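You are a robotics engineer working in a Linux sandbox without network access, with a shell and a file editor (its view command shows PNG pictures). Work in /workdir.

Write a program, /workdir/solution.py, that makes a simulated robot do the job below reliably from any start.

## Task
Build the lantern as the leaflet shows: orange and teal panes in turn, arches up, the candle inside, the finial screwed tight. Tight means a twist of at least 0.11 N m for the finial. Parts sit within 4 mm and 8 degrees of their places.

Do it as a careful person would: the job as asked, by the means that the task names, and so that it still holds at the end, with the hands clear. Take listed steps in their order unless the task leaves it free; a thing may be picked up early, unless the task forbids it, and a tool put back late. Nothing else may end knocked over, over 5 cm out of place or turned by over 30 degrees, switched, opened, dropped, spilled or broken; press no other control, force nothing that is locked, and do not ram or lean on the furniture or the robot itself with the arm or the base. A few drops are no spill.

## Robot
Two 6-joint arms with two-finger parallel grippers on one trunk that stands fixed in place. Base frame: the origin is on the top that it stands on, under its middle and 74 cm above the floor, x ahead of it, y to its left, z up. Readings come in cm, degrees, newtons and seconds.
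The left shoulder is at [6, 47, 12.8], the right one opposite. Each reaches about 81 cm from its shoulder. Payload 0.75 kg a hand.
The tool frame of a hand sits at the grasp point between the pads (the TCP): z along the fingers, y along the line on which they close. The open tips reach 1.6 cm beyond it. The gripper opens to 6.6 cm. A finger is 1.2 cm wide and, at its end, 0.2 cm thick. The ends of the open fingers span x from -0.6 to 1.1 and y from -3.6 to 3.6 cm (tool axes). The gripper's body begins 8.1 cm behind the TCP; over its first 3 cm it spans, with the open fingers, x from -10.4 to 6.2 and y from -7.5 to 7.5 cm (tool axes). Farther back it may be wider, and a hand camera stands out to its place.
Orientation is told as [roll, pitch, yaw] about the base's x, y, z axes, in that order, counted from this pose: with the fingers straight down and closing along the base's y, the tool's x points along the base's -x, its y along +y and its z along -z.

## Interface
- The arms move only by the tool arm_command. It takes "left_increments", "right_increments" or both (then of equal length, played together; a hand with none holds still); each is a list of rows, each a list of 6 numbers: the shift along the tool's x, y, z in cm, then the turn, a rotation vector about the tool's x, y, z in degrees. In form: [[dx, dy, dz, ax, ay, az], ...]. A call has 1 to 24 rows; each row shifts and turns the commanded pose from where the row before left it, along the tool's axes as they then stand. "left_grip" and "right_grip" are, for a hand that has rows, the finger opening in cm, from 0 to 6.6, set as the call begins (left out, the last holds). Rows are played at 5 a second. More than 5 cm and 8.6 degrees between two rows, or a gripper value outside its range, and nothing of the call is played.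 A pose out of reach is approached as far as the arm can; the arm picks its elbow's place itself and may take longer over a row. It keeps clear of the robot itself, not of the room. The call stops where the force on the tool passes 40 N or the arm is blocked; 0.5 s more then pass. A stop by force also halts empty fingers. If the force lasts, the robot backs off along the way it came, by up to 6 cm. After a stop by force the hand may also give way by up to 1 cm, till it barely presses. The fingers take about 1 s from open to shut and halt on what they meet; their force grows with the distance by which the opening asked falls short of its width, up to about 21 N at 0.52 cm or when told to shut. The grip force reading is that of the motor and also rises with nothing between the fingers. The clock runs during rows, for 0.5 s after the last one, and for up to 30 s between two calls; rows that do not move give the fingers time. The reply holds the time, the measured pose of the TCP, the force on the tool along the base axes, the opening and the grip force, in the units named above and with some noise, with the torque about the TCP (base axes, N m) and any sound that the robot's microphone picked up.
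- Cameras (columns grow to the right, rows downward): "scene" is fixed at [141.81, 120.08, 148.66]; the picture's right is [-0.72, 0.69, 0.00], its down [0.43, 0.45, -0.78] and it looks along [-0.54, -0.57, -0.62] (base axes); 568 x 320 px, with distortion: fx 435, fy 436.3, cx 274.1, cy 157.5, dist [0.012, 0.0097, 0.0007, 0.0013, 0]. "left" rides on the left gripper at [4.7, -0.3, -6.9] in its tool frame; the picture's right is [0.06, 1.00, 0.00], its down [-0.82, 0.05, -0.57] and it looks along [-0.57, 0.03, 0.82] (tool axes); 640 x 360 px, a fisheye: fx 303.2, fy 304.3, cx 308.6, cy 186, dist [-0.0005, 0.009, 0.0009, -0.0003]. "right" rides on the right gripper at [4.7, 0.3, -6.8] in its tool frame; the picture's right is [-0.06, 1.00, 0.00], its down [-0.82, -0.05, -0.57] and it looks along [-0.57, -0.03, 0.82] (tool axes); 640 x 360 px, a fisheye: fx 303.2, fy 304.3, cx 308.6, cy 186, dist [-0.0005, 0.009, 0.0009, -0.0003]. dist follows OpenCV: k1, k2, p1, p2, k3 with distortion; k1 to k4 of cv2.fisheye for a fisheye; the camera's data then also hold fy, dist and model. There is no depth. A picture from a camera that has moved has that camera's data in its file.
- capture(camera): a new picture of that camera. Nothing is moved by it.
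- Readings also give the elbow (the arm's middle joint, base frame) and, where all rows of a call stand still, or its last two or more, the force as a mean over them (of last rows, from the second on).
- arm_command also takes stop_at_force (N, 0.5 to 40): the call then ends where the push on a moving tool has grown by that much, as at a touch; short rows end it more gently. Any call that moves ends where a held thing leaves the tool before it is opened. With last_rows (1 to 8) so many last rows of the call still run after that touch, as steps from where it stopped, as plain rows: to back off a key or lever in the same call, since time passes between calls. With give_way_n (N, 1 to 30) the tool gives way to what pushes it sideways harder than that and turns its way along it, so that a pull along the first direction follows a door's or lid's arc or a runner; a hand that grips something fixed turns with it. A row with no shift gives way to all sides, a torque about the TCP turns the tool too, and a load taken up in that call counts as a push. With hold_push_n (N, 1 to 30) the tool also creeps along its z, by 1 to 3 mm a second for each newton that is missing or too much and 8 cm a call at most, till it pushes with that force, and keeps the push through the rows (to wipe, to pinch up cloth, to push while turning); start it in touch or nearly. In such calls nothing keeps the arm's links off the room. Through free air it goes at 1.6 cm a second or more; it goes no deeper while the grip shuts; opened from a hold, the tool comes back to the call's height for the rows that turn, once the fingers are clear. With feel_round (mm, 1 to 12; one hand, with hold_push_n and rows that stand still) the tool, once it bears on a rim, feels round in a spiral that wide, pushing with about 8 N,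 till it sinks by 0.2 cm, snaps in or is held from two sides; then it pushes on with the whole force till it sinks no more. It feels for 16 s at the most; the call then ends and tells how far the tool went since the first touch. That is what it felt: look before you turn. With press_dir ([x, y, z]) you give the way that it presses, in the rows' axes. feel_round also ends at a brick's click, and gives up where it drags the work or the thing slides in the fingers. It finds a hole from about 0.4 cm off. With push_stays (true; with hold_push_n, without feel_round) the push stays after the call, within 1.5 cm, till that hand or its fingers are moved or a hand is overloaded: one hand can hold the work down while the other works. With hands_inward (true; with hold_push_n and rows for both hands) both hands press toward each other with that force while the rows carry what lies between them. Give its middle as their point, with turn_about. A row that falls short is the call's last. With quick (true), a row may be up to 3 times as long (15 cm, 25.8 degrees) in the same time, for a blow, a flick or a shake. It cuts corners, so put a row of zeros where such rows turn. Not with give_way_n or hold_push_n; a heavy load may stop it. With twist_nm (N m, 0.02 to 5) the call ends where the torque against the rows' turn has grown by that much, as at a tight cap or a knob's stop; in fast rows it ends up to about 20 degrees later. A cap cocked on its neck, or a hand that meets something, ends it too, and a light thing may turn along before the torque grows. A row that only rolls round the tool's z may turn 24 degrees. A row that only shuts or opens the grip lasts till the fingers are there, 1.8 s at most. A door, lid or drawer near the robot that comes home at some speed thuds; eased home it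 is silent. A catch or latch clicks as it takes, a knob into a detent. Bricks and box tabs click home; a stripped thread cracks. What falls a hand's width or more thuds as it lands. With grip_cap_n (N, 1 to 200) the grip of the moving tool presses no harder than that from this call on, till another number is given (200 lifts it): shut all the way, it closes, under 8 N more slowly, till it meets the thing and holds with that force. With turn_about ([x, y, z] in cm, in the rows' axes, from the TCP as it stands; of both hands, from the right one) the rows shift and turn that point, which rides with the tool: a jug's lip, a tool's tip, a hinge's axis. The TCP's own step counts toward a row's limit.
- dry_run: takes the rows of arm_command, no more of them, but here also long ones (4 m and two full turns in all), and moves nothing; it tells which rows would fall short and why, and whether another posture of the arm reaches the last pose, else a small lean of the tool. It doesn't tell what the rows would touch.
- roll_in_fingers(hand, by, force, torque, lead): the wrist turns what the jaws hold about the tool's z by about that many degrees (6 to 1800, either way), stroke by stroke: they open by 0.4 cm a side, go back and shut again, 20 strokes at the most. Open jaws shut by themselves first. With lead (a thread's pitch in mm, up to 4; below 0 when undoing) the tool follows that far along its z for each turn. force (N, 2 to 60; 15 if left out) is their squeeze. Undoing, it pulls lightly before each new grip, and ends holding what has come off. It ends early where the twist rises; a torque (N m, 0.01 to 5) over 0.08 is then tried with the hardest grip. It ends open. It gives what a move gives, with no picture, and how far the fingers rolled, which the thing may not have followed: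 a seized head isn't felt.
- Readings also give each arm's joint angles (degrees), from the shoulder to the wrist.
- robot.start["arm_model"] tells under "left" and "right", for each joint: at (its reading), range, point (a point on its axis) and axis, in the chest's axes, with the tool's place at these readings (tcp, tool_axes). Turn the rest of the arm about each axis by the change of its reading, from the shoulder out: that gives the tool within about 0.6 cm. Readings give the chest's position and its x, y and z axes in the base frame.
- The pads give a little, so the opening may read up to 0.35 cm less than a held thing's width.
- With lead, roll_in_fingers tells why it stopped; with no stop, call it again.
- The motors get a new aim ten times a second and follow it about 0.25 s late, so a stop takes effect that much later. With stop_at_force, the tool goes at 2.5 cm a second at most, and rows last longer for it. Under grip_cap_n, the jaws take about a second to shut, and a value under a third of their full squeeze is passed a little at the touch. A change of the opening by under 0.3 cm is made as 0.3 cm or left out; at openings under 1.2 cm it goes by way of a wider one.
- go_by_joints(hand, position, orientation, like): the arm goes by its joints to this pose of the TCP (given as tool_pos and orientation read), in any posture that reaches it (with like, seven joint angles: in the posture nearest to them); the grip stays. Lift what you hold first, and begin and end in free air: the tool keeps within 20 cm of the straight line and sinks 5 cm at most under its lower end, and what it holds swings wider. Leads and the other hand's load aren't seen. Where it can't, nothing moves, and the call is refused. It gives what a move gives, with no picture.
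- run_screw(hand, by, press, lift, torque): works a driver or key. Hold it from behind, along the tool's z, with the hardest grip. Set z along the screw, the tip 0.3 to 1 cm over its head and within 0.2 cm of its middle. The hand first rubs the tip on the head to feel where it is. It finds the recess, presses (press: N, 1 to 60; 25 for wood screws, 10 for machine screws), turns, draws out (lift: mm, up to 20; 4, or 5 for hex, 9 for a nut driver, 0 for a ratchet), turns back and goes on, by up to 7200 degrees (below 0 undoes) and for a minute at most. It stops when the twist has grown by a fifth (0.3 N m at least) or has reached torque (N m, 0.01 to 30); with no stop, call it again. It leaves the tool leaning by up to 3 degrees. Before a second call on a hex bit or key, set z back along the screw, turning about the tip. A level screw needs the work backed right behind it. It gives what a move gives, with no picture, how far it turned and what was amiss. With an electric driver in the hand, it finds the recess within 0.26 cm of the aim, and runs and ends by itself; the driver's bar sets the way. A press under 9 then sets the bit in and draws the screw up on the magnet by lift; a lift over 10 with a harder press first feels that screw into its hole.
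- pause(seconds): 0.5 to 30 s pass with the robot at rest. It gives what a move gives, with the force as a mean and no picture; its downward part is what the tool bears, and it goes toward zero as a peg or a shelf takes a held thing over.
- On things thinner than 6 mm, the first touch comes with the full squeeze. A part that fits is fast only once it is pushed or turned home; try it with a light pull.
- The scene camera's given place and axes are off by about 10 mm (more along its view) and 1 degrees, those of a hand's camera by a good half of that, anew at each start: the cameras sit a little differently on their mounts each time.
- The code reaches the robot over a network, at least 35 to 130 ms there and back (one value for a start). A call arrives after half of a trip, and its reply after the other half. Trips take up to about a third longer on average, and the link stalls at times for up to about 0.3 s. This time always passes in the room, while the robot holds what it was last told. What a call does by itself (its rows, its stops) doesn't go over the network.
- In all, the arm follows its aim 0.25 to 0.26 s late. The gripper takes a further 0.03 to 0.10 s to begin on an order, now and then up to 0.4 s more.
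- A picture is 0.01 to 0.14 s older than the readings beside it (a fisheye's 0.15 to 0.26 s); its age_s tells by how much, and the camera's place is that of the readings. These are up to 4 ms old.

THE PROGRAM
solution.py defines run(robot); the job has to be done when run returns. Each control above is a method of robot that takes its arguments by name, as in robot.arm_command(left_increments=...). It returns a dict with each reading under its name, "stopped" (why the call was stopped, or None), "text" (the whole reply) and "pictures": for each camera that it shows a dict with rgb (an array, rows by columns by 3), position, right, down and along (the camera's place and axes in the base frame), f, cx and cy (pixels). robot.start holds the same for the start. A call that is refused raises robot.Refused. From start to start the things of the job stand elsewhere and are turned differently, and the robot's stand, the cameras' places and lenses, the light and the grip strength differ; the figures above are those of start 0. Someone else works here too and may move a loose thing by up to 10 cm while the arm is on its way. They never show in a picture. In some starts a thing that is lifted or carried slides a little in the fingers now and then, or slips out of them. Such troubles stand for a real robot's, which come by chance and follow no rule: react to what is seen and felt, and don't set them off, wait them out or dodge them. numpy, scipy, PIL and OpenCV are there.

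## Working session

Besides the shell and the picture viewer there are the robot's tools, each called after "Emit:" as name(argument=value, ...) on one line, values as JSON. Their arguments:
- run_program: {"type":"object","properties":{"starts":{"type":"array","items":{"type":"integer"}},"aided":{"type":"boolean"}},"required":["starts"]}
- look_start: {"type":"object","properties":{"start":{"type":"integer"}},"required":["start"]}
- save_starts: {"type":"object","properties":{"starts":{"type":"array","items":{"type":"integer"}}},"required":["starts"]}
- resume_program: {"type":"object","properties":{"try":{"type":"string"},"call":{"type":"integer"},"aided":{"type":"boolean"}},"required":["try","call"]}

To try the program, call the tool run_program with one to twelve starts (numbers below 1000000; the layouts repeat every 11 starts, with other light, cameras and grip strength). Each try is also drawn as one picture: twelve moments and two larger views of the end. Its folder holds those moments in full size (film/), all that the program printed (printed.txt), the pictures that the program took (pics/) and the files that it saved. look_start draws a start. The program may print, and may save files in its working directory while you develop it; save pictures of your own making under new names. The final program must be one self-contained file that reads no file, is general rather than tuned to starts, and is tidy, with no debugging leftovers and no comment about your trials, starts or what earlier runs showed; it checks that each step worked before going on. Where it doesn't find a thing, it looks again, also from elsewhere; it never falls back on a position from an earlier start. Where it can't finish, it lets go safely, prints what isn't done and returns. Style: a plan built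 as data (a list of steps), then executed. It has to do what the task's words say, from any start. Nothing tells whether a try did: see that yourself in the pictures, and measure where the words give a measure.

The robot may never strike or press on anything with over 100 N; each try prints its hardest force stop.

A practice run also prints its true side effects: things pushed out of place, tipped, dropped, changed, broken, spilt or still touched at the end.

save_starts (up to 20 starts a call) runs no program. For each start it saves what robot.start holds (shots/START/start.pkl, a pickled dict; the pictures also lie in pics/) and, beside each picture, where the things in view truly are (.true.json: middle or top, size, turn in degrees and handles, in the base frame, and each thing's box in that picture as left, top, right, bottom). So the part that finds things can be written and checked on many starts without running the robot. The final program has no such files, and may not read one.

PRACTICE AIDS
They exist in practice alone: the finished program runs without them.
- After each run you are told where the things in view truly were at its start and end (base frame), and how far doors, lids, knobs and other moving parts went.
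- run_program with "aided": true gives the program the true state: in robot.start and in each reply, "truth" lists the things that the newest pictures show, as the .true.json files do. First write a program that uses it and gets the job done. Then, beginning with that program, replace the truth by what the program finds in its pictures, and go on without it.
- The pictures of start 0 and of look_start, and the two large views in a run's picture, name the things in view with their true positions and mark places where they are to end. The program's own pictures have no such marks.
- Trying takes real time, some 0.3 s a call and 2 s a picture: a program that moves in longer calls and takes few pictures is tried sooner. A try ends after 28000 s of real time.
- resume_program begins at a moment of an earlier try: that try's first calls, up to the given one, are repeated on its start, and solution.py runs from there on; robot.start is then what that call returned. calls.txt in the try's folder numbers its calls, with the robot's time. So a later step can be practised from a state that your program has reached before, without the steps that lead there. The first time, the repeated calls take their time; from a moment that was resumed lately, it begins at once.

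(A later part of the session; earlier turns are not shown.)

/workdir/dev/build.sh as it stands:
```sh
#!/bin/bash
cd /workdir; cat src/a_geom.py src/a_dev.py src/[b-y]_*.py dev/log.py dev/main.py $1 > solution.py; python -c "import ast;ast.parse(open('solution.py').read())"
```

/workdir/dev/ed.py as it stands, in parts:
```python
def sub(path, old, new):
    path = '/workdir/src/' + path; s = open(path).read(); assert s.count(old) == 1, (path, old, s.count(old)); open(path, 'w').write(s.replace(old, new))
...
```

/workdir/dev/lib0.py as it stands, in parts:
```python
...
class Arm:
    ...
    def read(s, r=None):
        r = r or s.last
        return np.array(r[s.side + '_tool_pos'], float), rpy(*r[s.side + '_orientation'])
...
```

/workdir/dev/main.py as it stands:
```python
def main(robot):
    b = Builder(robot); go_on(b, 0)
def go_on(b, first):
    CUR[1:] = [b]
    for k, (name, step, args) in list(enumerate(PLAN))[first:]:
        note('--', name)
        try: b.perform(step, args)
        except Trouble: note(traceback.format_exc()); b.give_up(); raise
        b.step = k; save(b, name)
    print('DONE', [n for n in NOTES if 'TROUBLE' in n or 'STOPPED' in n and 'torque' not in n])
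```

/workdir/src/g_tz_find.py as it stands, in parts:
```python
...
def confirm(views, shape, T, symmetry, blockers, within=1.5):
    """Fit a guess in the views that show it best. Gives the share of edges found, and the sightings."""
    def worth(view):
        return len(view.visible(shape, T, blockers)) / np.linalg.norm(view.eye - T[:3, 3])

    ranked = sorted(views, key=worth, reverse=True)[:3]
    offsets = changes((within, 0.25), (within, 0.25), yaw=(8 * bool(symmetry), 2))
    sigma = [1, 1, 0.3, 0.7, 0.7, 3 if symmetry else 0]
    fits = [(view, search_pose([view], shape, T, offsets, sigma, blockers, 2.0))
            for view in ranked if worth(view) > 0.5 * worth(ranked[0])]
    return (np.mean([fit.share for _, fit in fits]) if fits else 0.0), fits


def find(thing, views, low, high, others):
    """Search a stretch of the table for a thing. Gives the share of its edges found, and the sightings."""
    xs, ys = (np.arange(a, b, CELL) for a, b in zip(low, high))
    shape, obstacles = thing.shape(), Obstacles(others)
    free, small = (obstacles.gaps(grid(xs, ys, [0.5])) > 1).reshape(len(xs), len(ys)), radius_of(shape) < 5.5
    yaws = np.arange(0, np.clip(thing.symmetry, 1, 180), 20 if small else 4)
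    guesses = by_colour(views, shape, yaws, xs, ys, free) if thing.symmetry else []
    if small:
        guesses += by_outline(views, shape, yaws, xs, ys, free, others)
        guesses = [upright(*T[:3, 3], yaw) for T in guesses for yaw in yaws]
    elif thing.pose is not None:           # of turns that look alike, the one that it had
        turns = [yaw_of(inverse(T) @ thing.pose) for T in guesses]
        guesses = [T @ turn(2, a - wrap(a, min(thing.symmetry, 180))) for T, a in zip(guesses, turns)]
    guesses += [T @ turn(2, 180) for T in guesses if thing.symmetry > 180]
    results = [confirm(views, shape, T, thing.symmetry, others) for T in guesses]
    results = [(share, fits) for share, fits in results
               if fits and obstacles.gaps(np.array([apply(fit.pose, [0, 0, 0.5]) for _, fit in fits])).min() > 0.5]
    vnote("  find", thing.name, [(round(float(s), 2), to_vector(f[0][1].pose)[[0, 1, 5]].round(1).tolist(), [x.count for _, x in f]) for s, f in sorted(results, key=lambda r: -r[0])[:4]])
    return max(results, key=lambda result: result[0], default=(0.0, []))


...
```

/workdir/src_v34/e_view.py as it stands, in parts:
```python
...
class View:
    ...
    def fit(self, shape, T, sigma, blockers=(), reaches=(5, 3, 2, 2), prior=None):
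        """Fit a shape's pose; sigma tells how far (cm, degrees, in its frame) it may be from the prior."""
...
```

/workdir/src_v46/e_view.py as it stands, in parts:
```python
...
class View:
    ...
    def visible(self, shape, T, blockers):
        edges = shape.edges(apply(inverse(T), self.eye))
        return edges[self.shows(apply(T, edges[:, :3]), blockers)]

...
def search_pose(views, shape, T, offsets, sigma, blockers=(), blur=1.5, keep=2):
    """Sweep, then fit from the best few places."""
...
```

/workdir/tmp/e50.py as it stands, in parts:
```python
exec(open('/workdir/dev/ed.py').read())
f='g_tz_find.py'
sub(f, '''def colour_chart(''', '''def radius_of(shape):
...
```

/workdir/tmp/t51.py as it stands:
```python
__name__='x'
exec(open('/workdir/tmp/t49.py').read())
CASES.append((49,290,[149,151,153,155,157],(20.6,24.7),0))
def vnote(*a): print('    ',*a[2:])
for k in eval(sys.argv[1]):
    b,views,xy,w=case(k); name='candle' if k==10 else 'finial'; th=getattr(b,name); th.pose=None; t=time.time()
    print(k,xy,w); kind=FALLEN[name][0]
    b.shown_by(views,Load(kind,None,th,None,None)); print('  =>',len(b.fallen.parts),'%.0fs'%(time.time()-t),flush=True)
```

```bash
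cd /workdir && cat > tmp/e51.py <<'EOF'
exec(open('/workdir/dev/ed.py').read())
f='g_tz_find.py'
sub(f, '''    results = [(share, fits) for share, fits in results
               if fits and obstacles''', '''    results = [(share, fits) for share, fits in results if sum(fit.count for _, fit in fits) > 45
               and obstacles''')
sub(f, '''    def worth(view):
        return len(view.visible(shape, T, blockers)) / np.linalg.norm(view.eye - T[:3, 3])

    ranked = sorted(views, key=worth, reverse=True)[:3]
''', '''    worth = np.array([len(view.visible(shape, T, blockers)) / np.linalg.norm(view.eye - T[:3, 3]) for view in views])
''')
sub(f, '''    fits = [(view, search_pose([view], shape, T, offsets, sigma, blockers, 2.0))
            for view in ranked if worth(view) > 0.5 * worth(ranked[0])]
''', '''    fits = [(views[k], search_pose([views[k]], shape, T, offsets, sigma, blockers, 2.0))
            for k in np.argsort(-worth)[:3] if worth[k] > 0.5 * worth.max()]
''')
EOF
python tmp/e51.py && (OMP_NUM_THREADS=1 python tmp/t51.py "[2]" > tmp/a.txt 2>&1 & OMP_NUM_THREADS=1 python -m cProfile -s tottime tmp/t51.py "[8]" > tmp/b.txt 2>&1; wait); cat tmp/a.txt | cut -c1-100; head -24 tmp/b.txt | cut -c1-130
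```

```text
2 [30.6 18.3] 0
     [(0.75, [29.7, 18.4, 4.6], [95, 102, 75]), (0.75, [29.8, 18.4, 5.6], [104, 96, 71]), (0.56, [5.
     [(0.54, [30.1, 17.8, 106.4], [52, 66, 69]), (0.53, [30.2, 17.8, 108.4], [59, 66, 63]), (0.52, [
     [(0.59, [5.0, 35.0, -0.0], [32, 16, 13]), (0.52, [30.6, 18.0, 0.0], [48, 51, 61]), (0.15, [11.2
  => 1 58s
8 [ 1.2 -7.8] 0
     [(0.81, [0.9, -6.4, -60.9], [94, 93]), (0.75, [0.9, -6.5, 123.9], [71, 56]), (0.7, [1.0, -6.4, 112.2], [55, 55]), (0.56, [1.1
     [(0.59, [1.7, -7.8, 171.5], [59, 49]), (0.58, [1.0, -6.7, -159.9], [61, 57]), (0.58, [1.1, -6.7, -164.0], [62, 56]), (0.58, [
     [(0.62, [1.0, -6.6, 0.0], [68, 79])]
  => 1 76s
         26248738 function calls (26231189 primitive calls) in 76.773 seconds

   Ordered by: internal time

   ncalls  tottime  percall  cumtime  percall filename:lineno(function)
    25978   21.595    0.001   32.238    0.001 c_shape.py:49(hidden)
  1840147   12.518    0.000   12.518    0.000 {method 'reduce' of 'numpy.ufunc' objects}
   103142    8.197    0.000   12.023    0.000 e_view.py:42(project)
     5338    3.050    0.001   28.916    0.005 e_view.py:104(sweep)
   170717    2.663    0.000    2.716    0.000 a_geom.py:77(apply)
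   177267    2.169    0.000    2.955    0.000 _index_tricks_impl.py:344(__getitem__)
   103142    1.652    0.000    2.177    0.000 _polynomial_impl.py:711(polyval)
    22717    1.391    0.000    1.391    0.000 {remap}
    12154    1.143    0.000   14.984    0.001 c_shape.py:90(edges)
    71857    0.992    0.000    4.007    0.000 c_shape.py:6(segment)
   160724    0.793    0.000    0.935    0.000 shape_base.py:380(stack)
   143464    0.770    0.000    2.474    0.000 a_geom.py:89(polar)
    71861    0.668    0.000    1.021    0.000 function_base.py:26(linspace)
     1442    0.634    0.000   33.011    0.023 e_view.py:120(fit_pose)
```

```bash
cd /workdir && dev/build.sh tmp/stand.py
```

```text
(no output)
```

Emit:
run_program(starts=[286,290,293,288], aided=true)

```text
start 286: the program ran to its end; ended at 473 s after 177 calls; force stops 1, the hardest at 40 N; side effects: none; picture: runs/050_start286/film.png
truly, at the start (base frame, cm): lantern base middle [18.3, -3.8, 1.3], turned 104.0 degrees; lantern post middle [28.2, -33.6, 7.1], turned 161.0 degrees; orange pane middle [28.2, 15.8, 5.9], turned -173.0 degrees; lantern post middle [29.9, -28.8, 7.1], turned 161.0 degrees; orange pane middle [27.8, 19.4, 5.9], turned -173.0 degrees; lantern post middle [31.5, -24.1, 7.1], turned 161.0 degrees; orange pane middle [27.3, 23.0, 5.9], turned -173.0 degrees; lantern post middle [23.5, -31.9, 7.1], turned 161.0 degrees; teal pane middle [26.9, 26.5, 5.9], turned -173.0 degrees; lantern post middle [25.2, -27.2, 7.1], turned 161.0 degrees; teal pane middle [26.5, 30.1, 5.9], turned -173.0 degrees; lantern post middle [26.8, -22.5, 7.1], turned 161.0 degrees; teal pane middle [26.0, 33.7, 5.9], turned -173.0 degrees; battery candle middle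 [11.3, -20.9, 3.9], turned 87.0 degrees; lantern roof middle [5.7, 22.6, 4.1], turned 88.0 degrees; finial middle [16.6, -33.1, 1.9], turned 88.0 degrees
truly, at the end (base frame, cm): lantern base middle [18.3, -3.8, 1.3], turned 104.0 degrees; lantern post middle [28.2, -33.6, 7.1], turned 161.0 degrees; orange pane middle [28.2, 15.8, 5.9], turned -173.0 degrees; lantern post middle [29.9, -28.8, 7.1], turned 161.0 degrees; orange pane middle [27.8, 19.4, 5.9], turned -173.0 degrees; lantern post middle [31.5, -24.1, 7.1], turned 161.0 degrees; orange pane middle [27.3, 23.0, 5.9], turned -173.0 degrees; lantern post middle [23.5, -31.9, 7.1], turned 161.0 degrees; teal pane middle [26.9, 26.5, 5.9], turned -173.0 degrees; lantern post middle [25.2, -27.2, 7.1], turned 161.0 degrees; teal pane middle [26.5, 30.1, 5.9], turned -173.0 degrees; lantern post middle [26.8, -22.5, 7.1], turned 161.0 degrees; teal pane middle [26.0, 33.7, 5.9], turned -173.0 degrees; battery candle middle [12.0, -21.0, 3.9], turned 79.0 degrees; lantern roof middle [5.7, 22.6, 4.1], turned 88.0 degrees; finial middle [4.6, -21.1, 1.4], turned 64.0 degrees
finial 175 TROUBLE the finial could not be taken
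['100  MISSED 4.58 [ 1.14  0.63 -0.6  -1.56  1.15 -3.23]', '108  STOPPED stopped in row 1 (right hand): the force on the tool passed its limit at 40 N', '108  MISSED 4.63 [ 1.24  0.65 -0.56 -1.6   1.3  -3.94]', '132  MISSED 4.58 [ 0.74  0.41 -0.38 -1.18  0.68 -2.75]', '172  MISSED 4.61 [ 0.72  0.48 -0.29 -1.21  0.5  -2.43]']

start 290: the program ran to its end; ended at 377 s after 131 calls; force stops 0; side effects: none; picture: runs/050_start290/film.png
truly, at the start (base frame, cm): lantern base middle [19.5, 3.9, 1.3], turned -113.0 degrees; lantern post middle [6.3, 30.7, 7.1], turned -7.0 degrees; orange pane middle [2.7, -10.3, 5.9], turned -7.0 degrees; lantern post middle [5.6, 25.7, 7.1], turned -7.0 degrees; orange pane middle [2.3, -13.9, 5.9], turned -7.0 degrees; lantern post middle [5.0, 20.8, 7.1], turned -7.0 degrees; orange pane middle [1.8, -17.4, 5.9], turned -7.0 degrees; lantern post middle [11.2, 30.1, 7.1], turned -7.0 degrees; teal pane middle [1.3, -21.0, 5.9], turned -7.0 degrees; lantern post middle [10.6, 25.1, 7.1], turned -7.0 degrees; teal pane middle [0.9, -24.6, 5.9], turned -7.0 degrees; lantern post middle [10.0, 20.1, 7.1], turned -7.0 degrees; teal pane middle [0.4, -28.2, 5.9], turned -7.0 degrees; battery candle middle [19.7, 26.3, 3.9], turned -114.0 degrees; lantern roof middle [21.1, -26.4, 4.1], turned -100.0 degrees; finial middle [30.4, 29.3, 1.9], turned -112.0 degrees
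truly, at the end (base frame, cm): lantern base middle [19.5, 3.9, 1.3], turned -113.0 degrees; lantern post middle [6.3, 30.7, 7.1], turned -7.0 degrees; orange pane middle [2.7, -10.3, 5.9], turned -7.0 degrees; lantern post middle [5.6, 25.7, 7.1], turned -7.0 degrees; orange pane middle [2.3, -13.9, 5.9], turned -7.0 degrees; lantern post middle [5.0, 20.8, 7.1], turned -7.0 degrees; orange pane middle [1.8, -17.4, 5.9], turned -7.0 degrees; lantern post middle [11.2, 30.1, 7.1], turned -7.0 degrees; teal pane middle [1.3, -21.0, 5.9], turned -7.0 degrees; lantern post middle [10.6, 25.1, 7.1], turned -7.0 degrees; teal pane middle [0.9, -24.6, 5.9], turned -7.0 degrees; lantern post middle [10.0, 20.1, 7.1], turned -7.0 degrees; teal pane middle [0.4, -28.2, 5.9], turned -7.0 degrees; battery candle middle [19.7, 26.3, 3.9], turned -114.0 degrees; lantern roof middle [21.1, -26.4, 4.1], turned -100.0 degrees; finial middle [23.8, 24.6, 1.4], turned -33.0 degrees
finial calls 63 103 before [([29.8, 36.7, 1.4], 88)] after [([28.3, 30.5, 1.9], 0)] believed [28.5 31.1]
finial 128 TROUBLE there is no way to reach the finial
[]

start 293: the program ran to its end; ended at 781 s after 255 calls; force stops 0; side effects: none; picture: runs/050_start293/film.png
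truly, at the start (base frame, cm): lantern base middle [18.4, 3.3, 1.3], turned 116.0 degrees; lantern post middle [24.1, -27.8, 7.1], turned 151.0 degrees; orange pane middle [27.8, 20.4, 5.9], turned 166.0 degrees; lantern post middle [26.5, -23.4, 7.1], turned 151.0 degrees; orange pane middle [28.6, 23.9, 5.9], turned 166.0 degrees; lantern post middle [28.9, -19.0, 7.1], turned 151.0 degrees; orange pane middle [29.4, 27.4, 5.9], turned 166.0 degrees; lantern post middle [19.7, -25.4, 7.1], turned 151.0 degrees; teal pane middle [30.3, 30.9, 5.9], turned 166.0 degrees; lantern post middle [22.1, -21.0, 7.1], turned 151.0 degrees; teal pane middle [31.1, 34.4, 5.9], turned 166.0 degrees; lantern post middle [24.5, -16.6, 7.1], turned 151.0 degrees; teal pane middle [32.0, 37.9, 5.9], turned 166.0 degrees; battery candle middle [-2.1, -8.1, 3.9], turned 99.0 degrees; lantern roof middle [5.9, 26.2, 4.1], turned 92.0 degrees; finial middle [3.1, -15.4, 1.9], turned 108.0 degrees
truly, at the end (base frame, cm): lantern base middle [18.4, 3.3, 1.3], turned 116.0 degrees; lantern post middle [24.1, -27.8, 7.1], turned 151.0 degrees; orange pane middle [27.8, 20.4, 5.9], turned 166.0 degrees; lantern post middle [26.5, -23.4, 7.1], turned 151.0 degrees; orange pane middle [28.6, 23.9, 5.9], turned 166.0 degrees; lantern post middle [28.9, -19.0, 7.1], turned 151.0 degrees; orange pane middle [29.4, 27.4, 5.9], turned 166.0 degrees; lantern post middle [19.7, -25.4, 7.1], turned 151.0 degrees; teal pane middle [30.3, 30.9, 5.9], turned 166.0 degrees; lantern post middle [22.1, -21.0, 7.1], turned 151.0 degrees; teal pane middle [31.1, 34.4, 5.9], turned 166.0 degrees; lantern post middle [24.5, -16.6, 7.1], turned 151.0 degrees; teal pane middle [32.0, 37.9, 5.9], turned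 166.0 degrees; battery candle middle [21.7, -8.4, 1.9], turned -81.0 degrees; lantern roof middle [5.9, 26.2, 4.1], turned 92.0 degrees; finial middle [3.3, -16.3, 1.9], turned 143.0 degrees
finial calls 63 105 before [([2.8, -20.5, 1.1], 110)] after [([2.7, -15.8, 1.9], 0)] believed [  2.1 -15.4]
finial calls 122 194 before [([10.3, -24.6, 1.1], 110)] after [([3.3, -16.3, 1.9], 0)] believed [  2.7 -15.9]
candle 250 TROUBLE there is no way to reach the candle
['154  STOPPED stopped in row 5 (right hand): the held thing left the tool; the commanded po', '228  STOPPED stopped in row 7 (right hand): the held thing left the tool; the commanded po']

start 288: the program ran to its end; ended at 512 s after 186 calls; force stops 0; side effects: none; picture: runs/050_start288/film.png
truly, at the start (base frame, cm): lantern base middle [14.7, -7.2, 1.3], turned 86.0 degrees; lantern post middle [26.0, -33.0, 7.1], turned 151.0 degrees; orange pane middle [24.3, 11.5, 5.9], turned 158.0 degrees; lantern post middle [28.5, -28.6, 7.1], turned 151.0 degrees; orange pane middle [25.7, 14.8, 5.9], turned 158.0 degrees; lantern post middle [30.9, -24.3, 7.1], turned 151.0 degrees; orange pane middle [27.0, 18.2, 5.9], turned 158.0 degrees; lantern post middle [21.7, -30.6, 7.1], turned 151.0 degrees; teal pane middle [28.4, 21.5, 5.9], turned 158.0 degrees; lantern post middle [24.1, -26.2, 7.1], turned 151.0 degrees; teal pane middle [29.7, 24.8, 5.9], turned 158.0 degrees; lantern post middle [26.5, -21.8, 7.1], turned 151.0 degrees; teal pane middle [31.0, 28.2, 5.9], turned 158.0 degrees; battery candle middle [-1.7, -14.9, 3.9], turned 78.0 degrees; lantern roof middle [2.3, 24.1, 4.1], turned 77.0 degrees; finial middle [4.9, -30.7, 1.9], turned 99.0 degrees
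truly, at the end (base frame, cm): lantern base middle [14.7, -7.2, 1.3], turned 86.0 degrees; lantern post middle [26.0, -33.0, 7.1], turned 151.0 degrees; orange pane middle [24.3, 11.5, 5.9], turned 158.0 degrees; lantern post middle [28.5, -28.6, 7.1], turned 151.0 degrees; orange pane middle [25.7, 14.8, 5.9], turned 158.0 degrees; lantern post middle [30.9, -24.3, 7.1], turned 151.0 degrees; orange pane middle [27.0, 18.2, 5.9], turned 158.0 degrees; lantern post middle [21.7, -30.6, 7.1], turned 151.0 degrees; teal pane middle [28.4, 21.5, 5.9], turned 158.0 degrees; lantern post middle [24.1, -26.2, 7.1], turned 151.0 degrees; teal pane middle [29.7, 24.8, 5.9], turned 158.0 degrees; lantern post middle [26.5, -21.8, 7.1], turned 151.0 degrees; teal pane middle [31.0, 28.2, 5.9], turned 158.0 degrees; battery candle middle [-1.7, -14.9, 3.9], turned 78.0 degrees; lantern roof middle [2.3, 24.1, 4.1], turned 77.0 degrees; finial middle [28.1, -14.8, 1.3], turned 156.0 degrees
finial 184 TROUBLE the finial cannot be stood up
['86  STOPPED stopped in row 3 (right hand): the force on the tool changed by as much as was']
```

```bash
cd /workdir; for s in 286 288; do echo "== $s"; awk '/-- tip/{f=1} f' runs/050_start$s/notes.txt | grep -v "find \|File\|^  *[a-zA-Z^~]\|Traceback" | cut -c1-100 | head -34; done; echo == 293;  awk '/^1[2-9][0-9]/{f=1} f' runs/050_start293/notes.txt | grep -v "find \|File\|^  *[a-zA-Z^~]\|Traceback" | cut -c1-100 | head -44; echo == 290; tail -22 runs/050_start290/notes.txt | grep -v "find \|File\|^  *[a-zA-Z^~]\|Traceback" | cut -c1-100
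```

```text
== 286
47-- tip finial
47  grasp 9.5 -20 300
50  sight finial 0.91 105 [-0.19  0.02  0.05  0.1  -0.12  0.  ]
53  width 2.47 [-0.02  0.02 -0.02 -0.09  0.24 -0.04]
70  locate finial 0.77 [  6.96 -15.18]
70  locate finial 0.65 [-7.85 -0.03]
70  locate finial 0.57 [  7.32 -15.28]
70  grasp 240.3 90 180
73  sight fallen part 0.68 75 [ 0.19 -0.12 -0.02 -0.01 -0.38 -2.02]
73  part 0.67 76 [ 0.01  0.01  0.01  0.29 -0.5   0.04]
76  width 2.45 [ 0.07  0.01  0.1  -0.07  0.23  0.03]
76  aside 2.0 -20.0 [  1.13  15.69  58.57 -27.18] 60.0 30.0
80  down [-0.   -0.12  0.03  0.09 -0.3   0.12] -0.03
93  locate finial 0.77 [  3.04 -20.52]
93  locate finial 0.59 [  2.94 -20.27]
93  locate finial 0.48 None
93  grasp 57.5 -55 0
98  sight fallen part 0.56 58 [ 0.18  0.21  0.09 -0.   -0.37  0.11]
98  part 0.6 61 [ 0.01  0.02  0.01  0.38 -0.49  0.02]
100  MISSED 4.58 [ 1.14  0.63 -0.6  -1.56  1.15 -3.23]
103  grasp 55.3 -55 0
106  sight fallen part 0.55 57 [ 0.01  0.02  0.01  0.    0.02 -0.2 ]
106  part 0.55 56 [ 0.01  0.    0.    0.05 -0.42  0.02]
108  STOPPED stopped in row 1 (right hand): the force on the tool passed its limit at 40 N (the read
108  MISSED 4.63 [ 1.24  0.65 -0.56 -1.6   1.3  -3.94]
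111  grasp 55.2 -55 0
114  sight fallen part 0.52 58 [ 0.01 -0.03  0.05  0.    0.32  0.93]
125  locate fallen part 0.77 [  3.05 -20.58]
125  grasp 57.4 -55 0
130  sight fallen part 0.55 62 [ 0.17  0.24  0.31 -0.    0.06  0.66]
130  part 0.54 61 [ 0.01  0.01 -0.    0.14  0.05 -0.  ]
132  MISSED 4.58 [ 0.74  0.41 -0.38 -1.18  0.68 -2.75]
135  grasp 54.2 -55 0
138  sight fallen part 0.5 52 [ 0.01  0.06 -0.12  0.   -0.38 -1.27]
== 288
47-- tip finial
47  grasp 3.5 15 90
51  sight finial 0.77 68 [ 0.31 -0.29  0.01  0.15 -0.2   0.  ]
56  width 2.58 [-0.02 -0.04 -0.03  0.23 -0.05  0.05]
73  locate finial 0.49 None
73  locate finial 0.85 [  3.71 -23.09]
73  locate finial 0.56 [  3.5  -23.02]
73  grasp 236.9 90 180
77  sight fallen part 0.61 61 [-0.02  0.13  0.22 -0.04 -0.02 -2.16]
77  part 0.59 58 [-0.02  0.02  0.01  0.42 -0.14  0.  ]
80  width 2.58 [ 0.   -0.06  0.16  0.07 -0.12  0.12]
80  aside 30.0 -13.0 [   1.13   61.82   35.69 -107.07] 60.0 30.0
86  STOPPED stopped in row 3 (right hand): the force on the tool changed by as much as was asked; th
86  down [ 0.2   0.08 -0.31 -0.3   0.17  0.02] 0.37
99  locate finial 0.85 [ 28.69 -13.89]
99  locate finial 0.61 [ 28.58 -14.14]
99  locate finial 0.54 None
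99  grasp 226.6 90 180
103  sight fallen part 0.78 87 [-0.16  0.09  0.14  0.   -0.39  0.4 ]
103  part 0.77 86 [ 0.01 -0.    0.01 -0.   -0.43 -0.01]
108  width 2.43 [ 0.02  0.07  0.18 -0.21  0.3  -0.16]
108  aside 30.0 -13.0 [   1.13   61.82   35.69 -107.07] 60.0 30.0
111  down [-0.02 -0.03 -0.06  0.05 -0.21 -0.28] 0.04
124  locate finial 0.89 [ 29.06 -14.05]
124  locate finial 0.63 [ 28.94 -14.31]
124  locate finial 0.53 None
124  grasp 226.6 90 180
128  sight fallen part 0.76 84 [-0.23  0.09  0.14  0.   -0.4   0.5 ]
128  part 0.76 85 [ 0.01 -0.    0.01  0.02 -0.51 -0.  ]
131  width 2.43 [-0.02 -0.06  0.1  -0.06  0.13 -0.14]
131  aside 30.0 -13.0 [   1.13   61.82   35.69 -107.07] 60.0 30.0
134  down [-0.1   0.09 -0.03  0.04 -0.35  0.1 ] -0.02
147  locate finial 0.85 [ 29.17 -13.97]
147  locate finial 0.62 [ 29.04 -14.21]
== 293
132  locate finial 0.52 None
132  locate finial 0.72 [  8.88 -25.  ]
132  locate finial 0.54 None
132  grasp 229.6 90 180
135  sight fallen part 0.54 53 [-0.23 -0.2  -0.26  0.03 -0.22 -0.49]
146  locate fallen part 0.72 [  8.94 -25.11]
146  grasp 229.8 90 180
149  sight fallen part 0.59 48 [ 0.09 -0.04  0.18 -0.04 -0.05 -2.31]
149  part 0.57 46 [ 0.01  0.   -0.    0.11 -0.15  0.  ]
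153  width 2.59 [-0.03  0.02  0.02 -0.17 -0.19 -0.28]
153  aside 2.0 -16.0 [  1.13 -90.     0.   155.88] 60.0 30.0
154  STOPPED stopped in row 5 (right hand): the held thing left the tool; the commanded pose is now 
165  locate finial 0.76 [  7.05 -25.56]
165  locate finial 0.52 None
165  locate finial 0.51 None
165  grasp 116.3 -75 0
169  sight fallen part 0.63 73 [ 0.17 -0.   -0.26 -0.    0.17 -0.39]
169  part 0.63 73 [-0.   -0.    0.   -0.02  0.04  0.03]
173  width 2.55 [-0.02 -0.05 -0.03  0.06  0.   -0.02]
173  aside 2.0 -16.0 [  0.65 -39.    10.45 145.55] 30.0 45.0
177  down [ 0.08 -0.11  0.06  0.22  0.09 -0.05] -0.1
191  locate finial 0.5 None
191  locate finial 0.55 None
191  locate finial 0.72 [  2.72 -15.92]
== state 194 finial t=568
194-- tip candle
194  grasp 4.3 10 240
199  sight candle 0.84 46 [-0.06 -0.14  0.05  0.01 -0.09  0.  ]
203  width 3.63 [ 0.05  0.03  0.04 -0.08  0.05  0.14]
221  locate candle 0.79 [ 17.46 -11.  ]
221  locate candle 0.23 None
221  grasp 54.1 -55 0
224  sight fallen part 0.71 67 [ 0.05  0.13  0.12 -0.   -0.12 -0.07]
224  part 0.73 68 [ 0.01  0.    0.   -0.   -0.17  0.  ]
227  width 3.63 [ 0.    0.08  0.07  0.04  0.22 -0.14]
227  aside 30.0 -34.0 [ 0.33 -5.24  9.07 59.84] 10.0 45.0
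228  STOPPED stopped in row 7 (right hand): the held thing left the tool; the commanded pose is now 
238  locate candle 0.55 None
238  locate candle 0.19 None
250  locate candle 0.74 [32.67 40.67]
250  locate candle 0.27 None
<run_path>.Trouble: there is no way to reach the candle

== 290
128  locate finial 0.8 [23.52 23.9 ]
128  locate finial 0.58 [23.65 24.12]
128  locate finial 0.58 [23.33 23.75]
<run_path>.Trouble: there is no way to reach the finial
```

```bash
cd /workdir && ls && ls src dev && wc -l src/*
```

```text
dev
pics
runs
shots
solution.py
src
src_v34
src_v36
src_v39
src_v41
src_v43
src_v44
src_v45
src_v46
start0
tmp
dev:
build.sh
e1.py
e10.py
e11.py
e12.py
e13.py
e14.py
e15.py
e16.py
e17.py
e18.py
e19.py
e2.py
e20.py
e21.py
e22.py
e3.py
e4.py
e5.py
e6.py
e7.py
e8.py
e9.py
ed.py
final.py
fitbase.py
fitfinger.py
inject.py
kin_test.py
lib0.py
log.py
main.py
mastgap.py
mont.py
moved.py
off.py
pecks.py
plot.py
sfit.py
sim.py
simr.py
slides.py
stats.py
sums.py
t_find.py
t_tint.py
vis0.py

src:
_head.txt
a_dev.py
a_geom.py
b_arm.py
c_shape.py
d_parts.py
e_view.py
f_calib.py
g_things.py
g_tz_find.py
h_builder.py
i_steps.py
    5 src/_head.txt
    6 src/a_dev.py
  106 src/a_geom.py
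  258 src/b_arm.py
  120 src/c_shape.py
   76 src/d_parts.py
  154 src/e_view.py
   59 src/f_calib.py
  105 src/g_things.py
  123 src/g_tz_find.py
  573 src/h_builder.py
  306 src/i_steps.py
 1891 total
```

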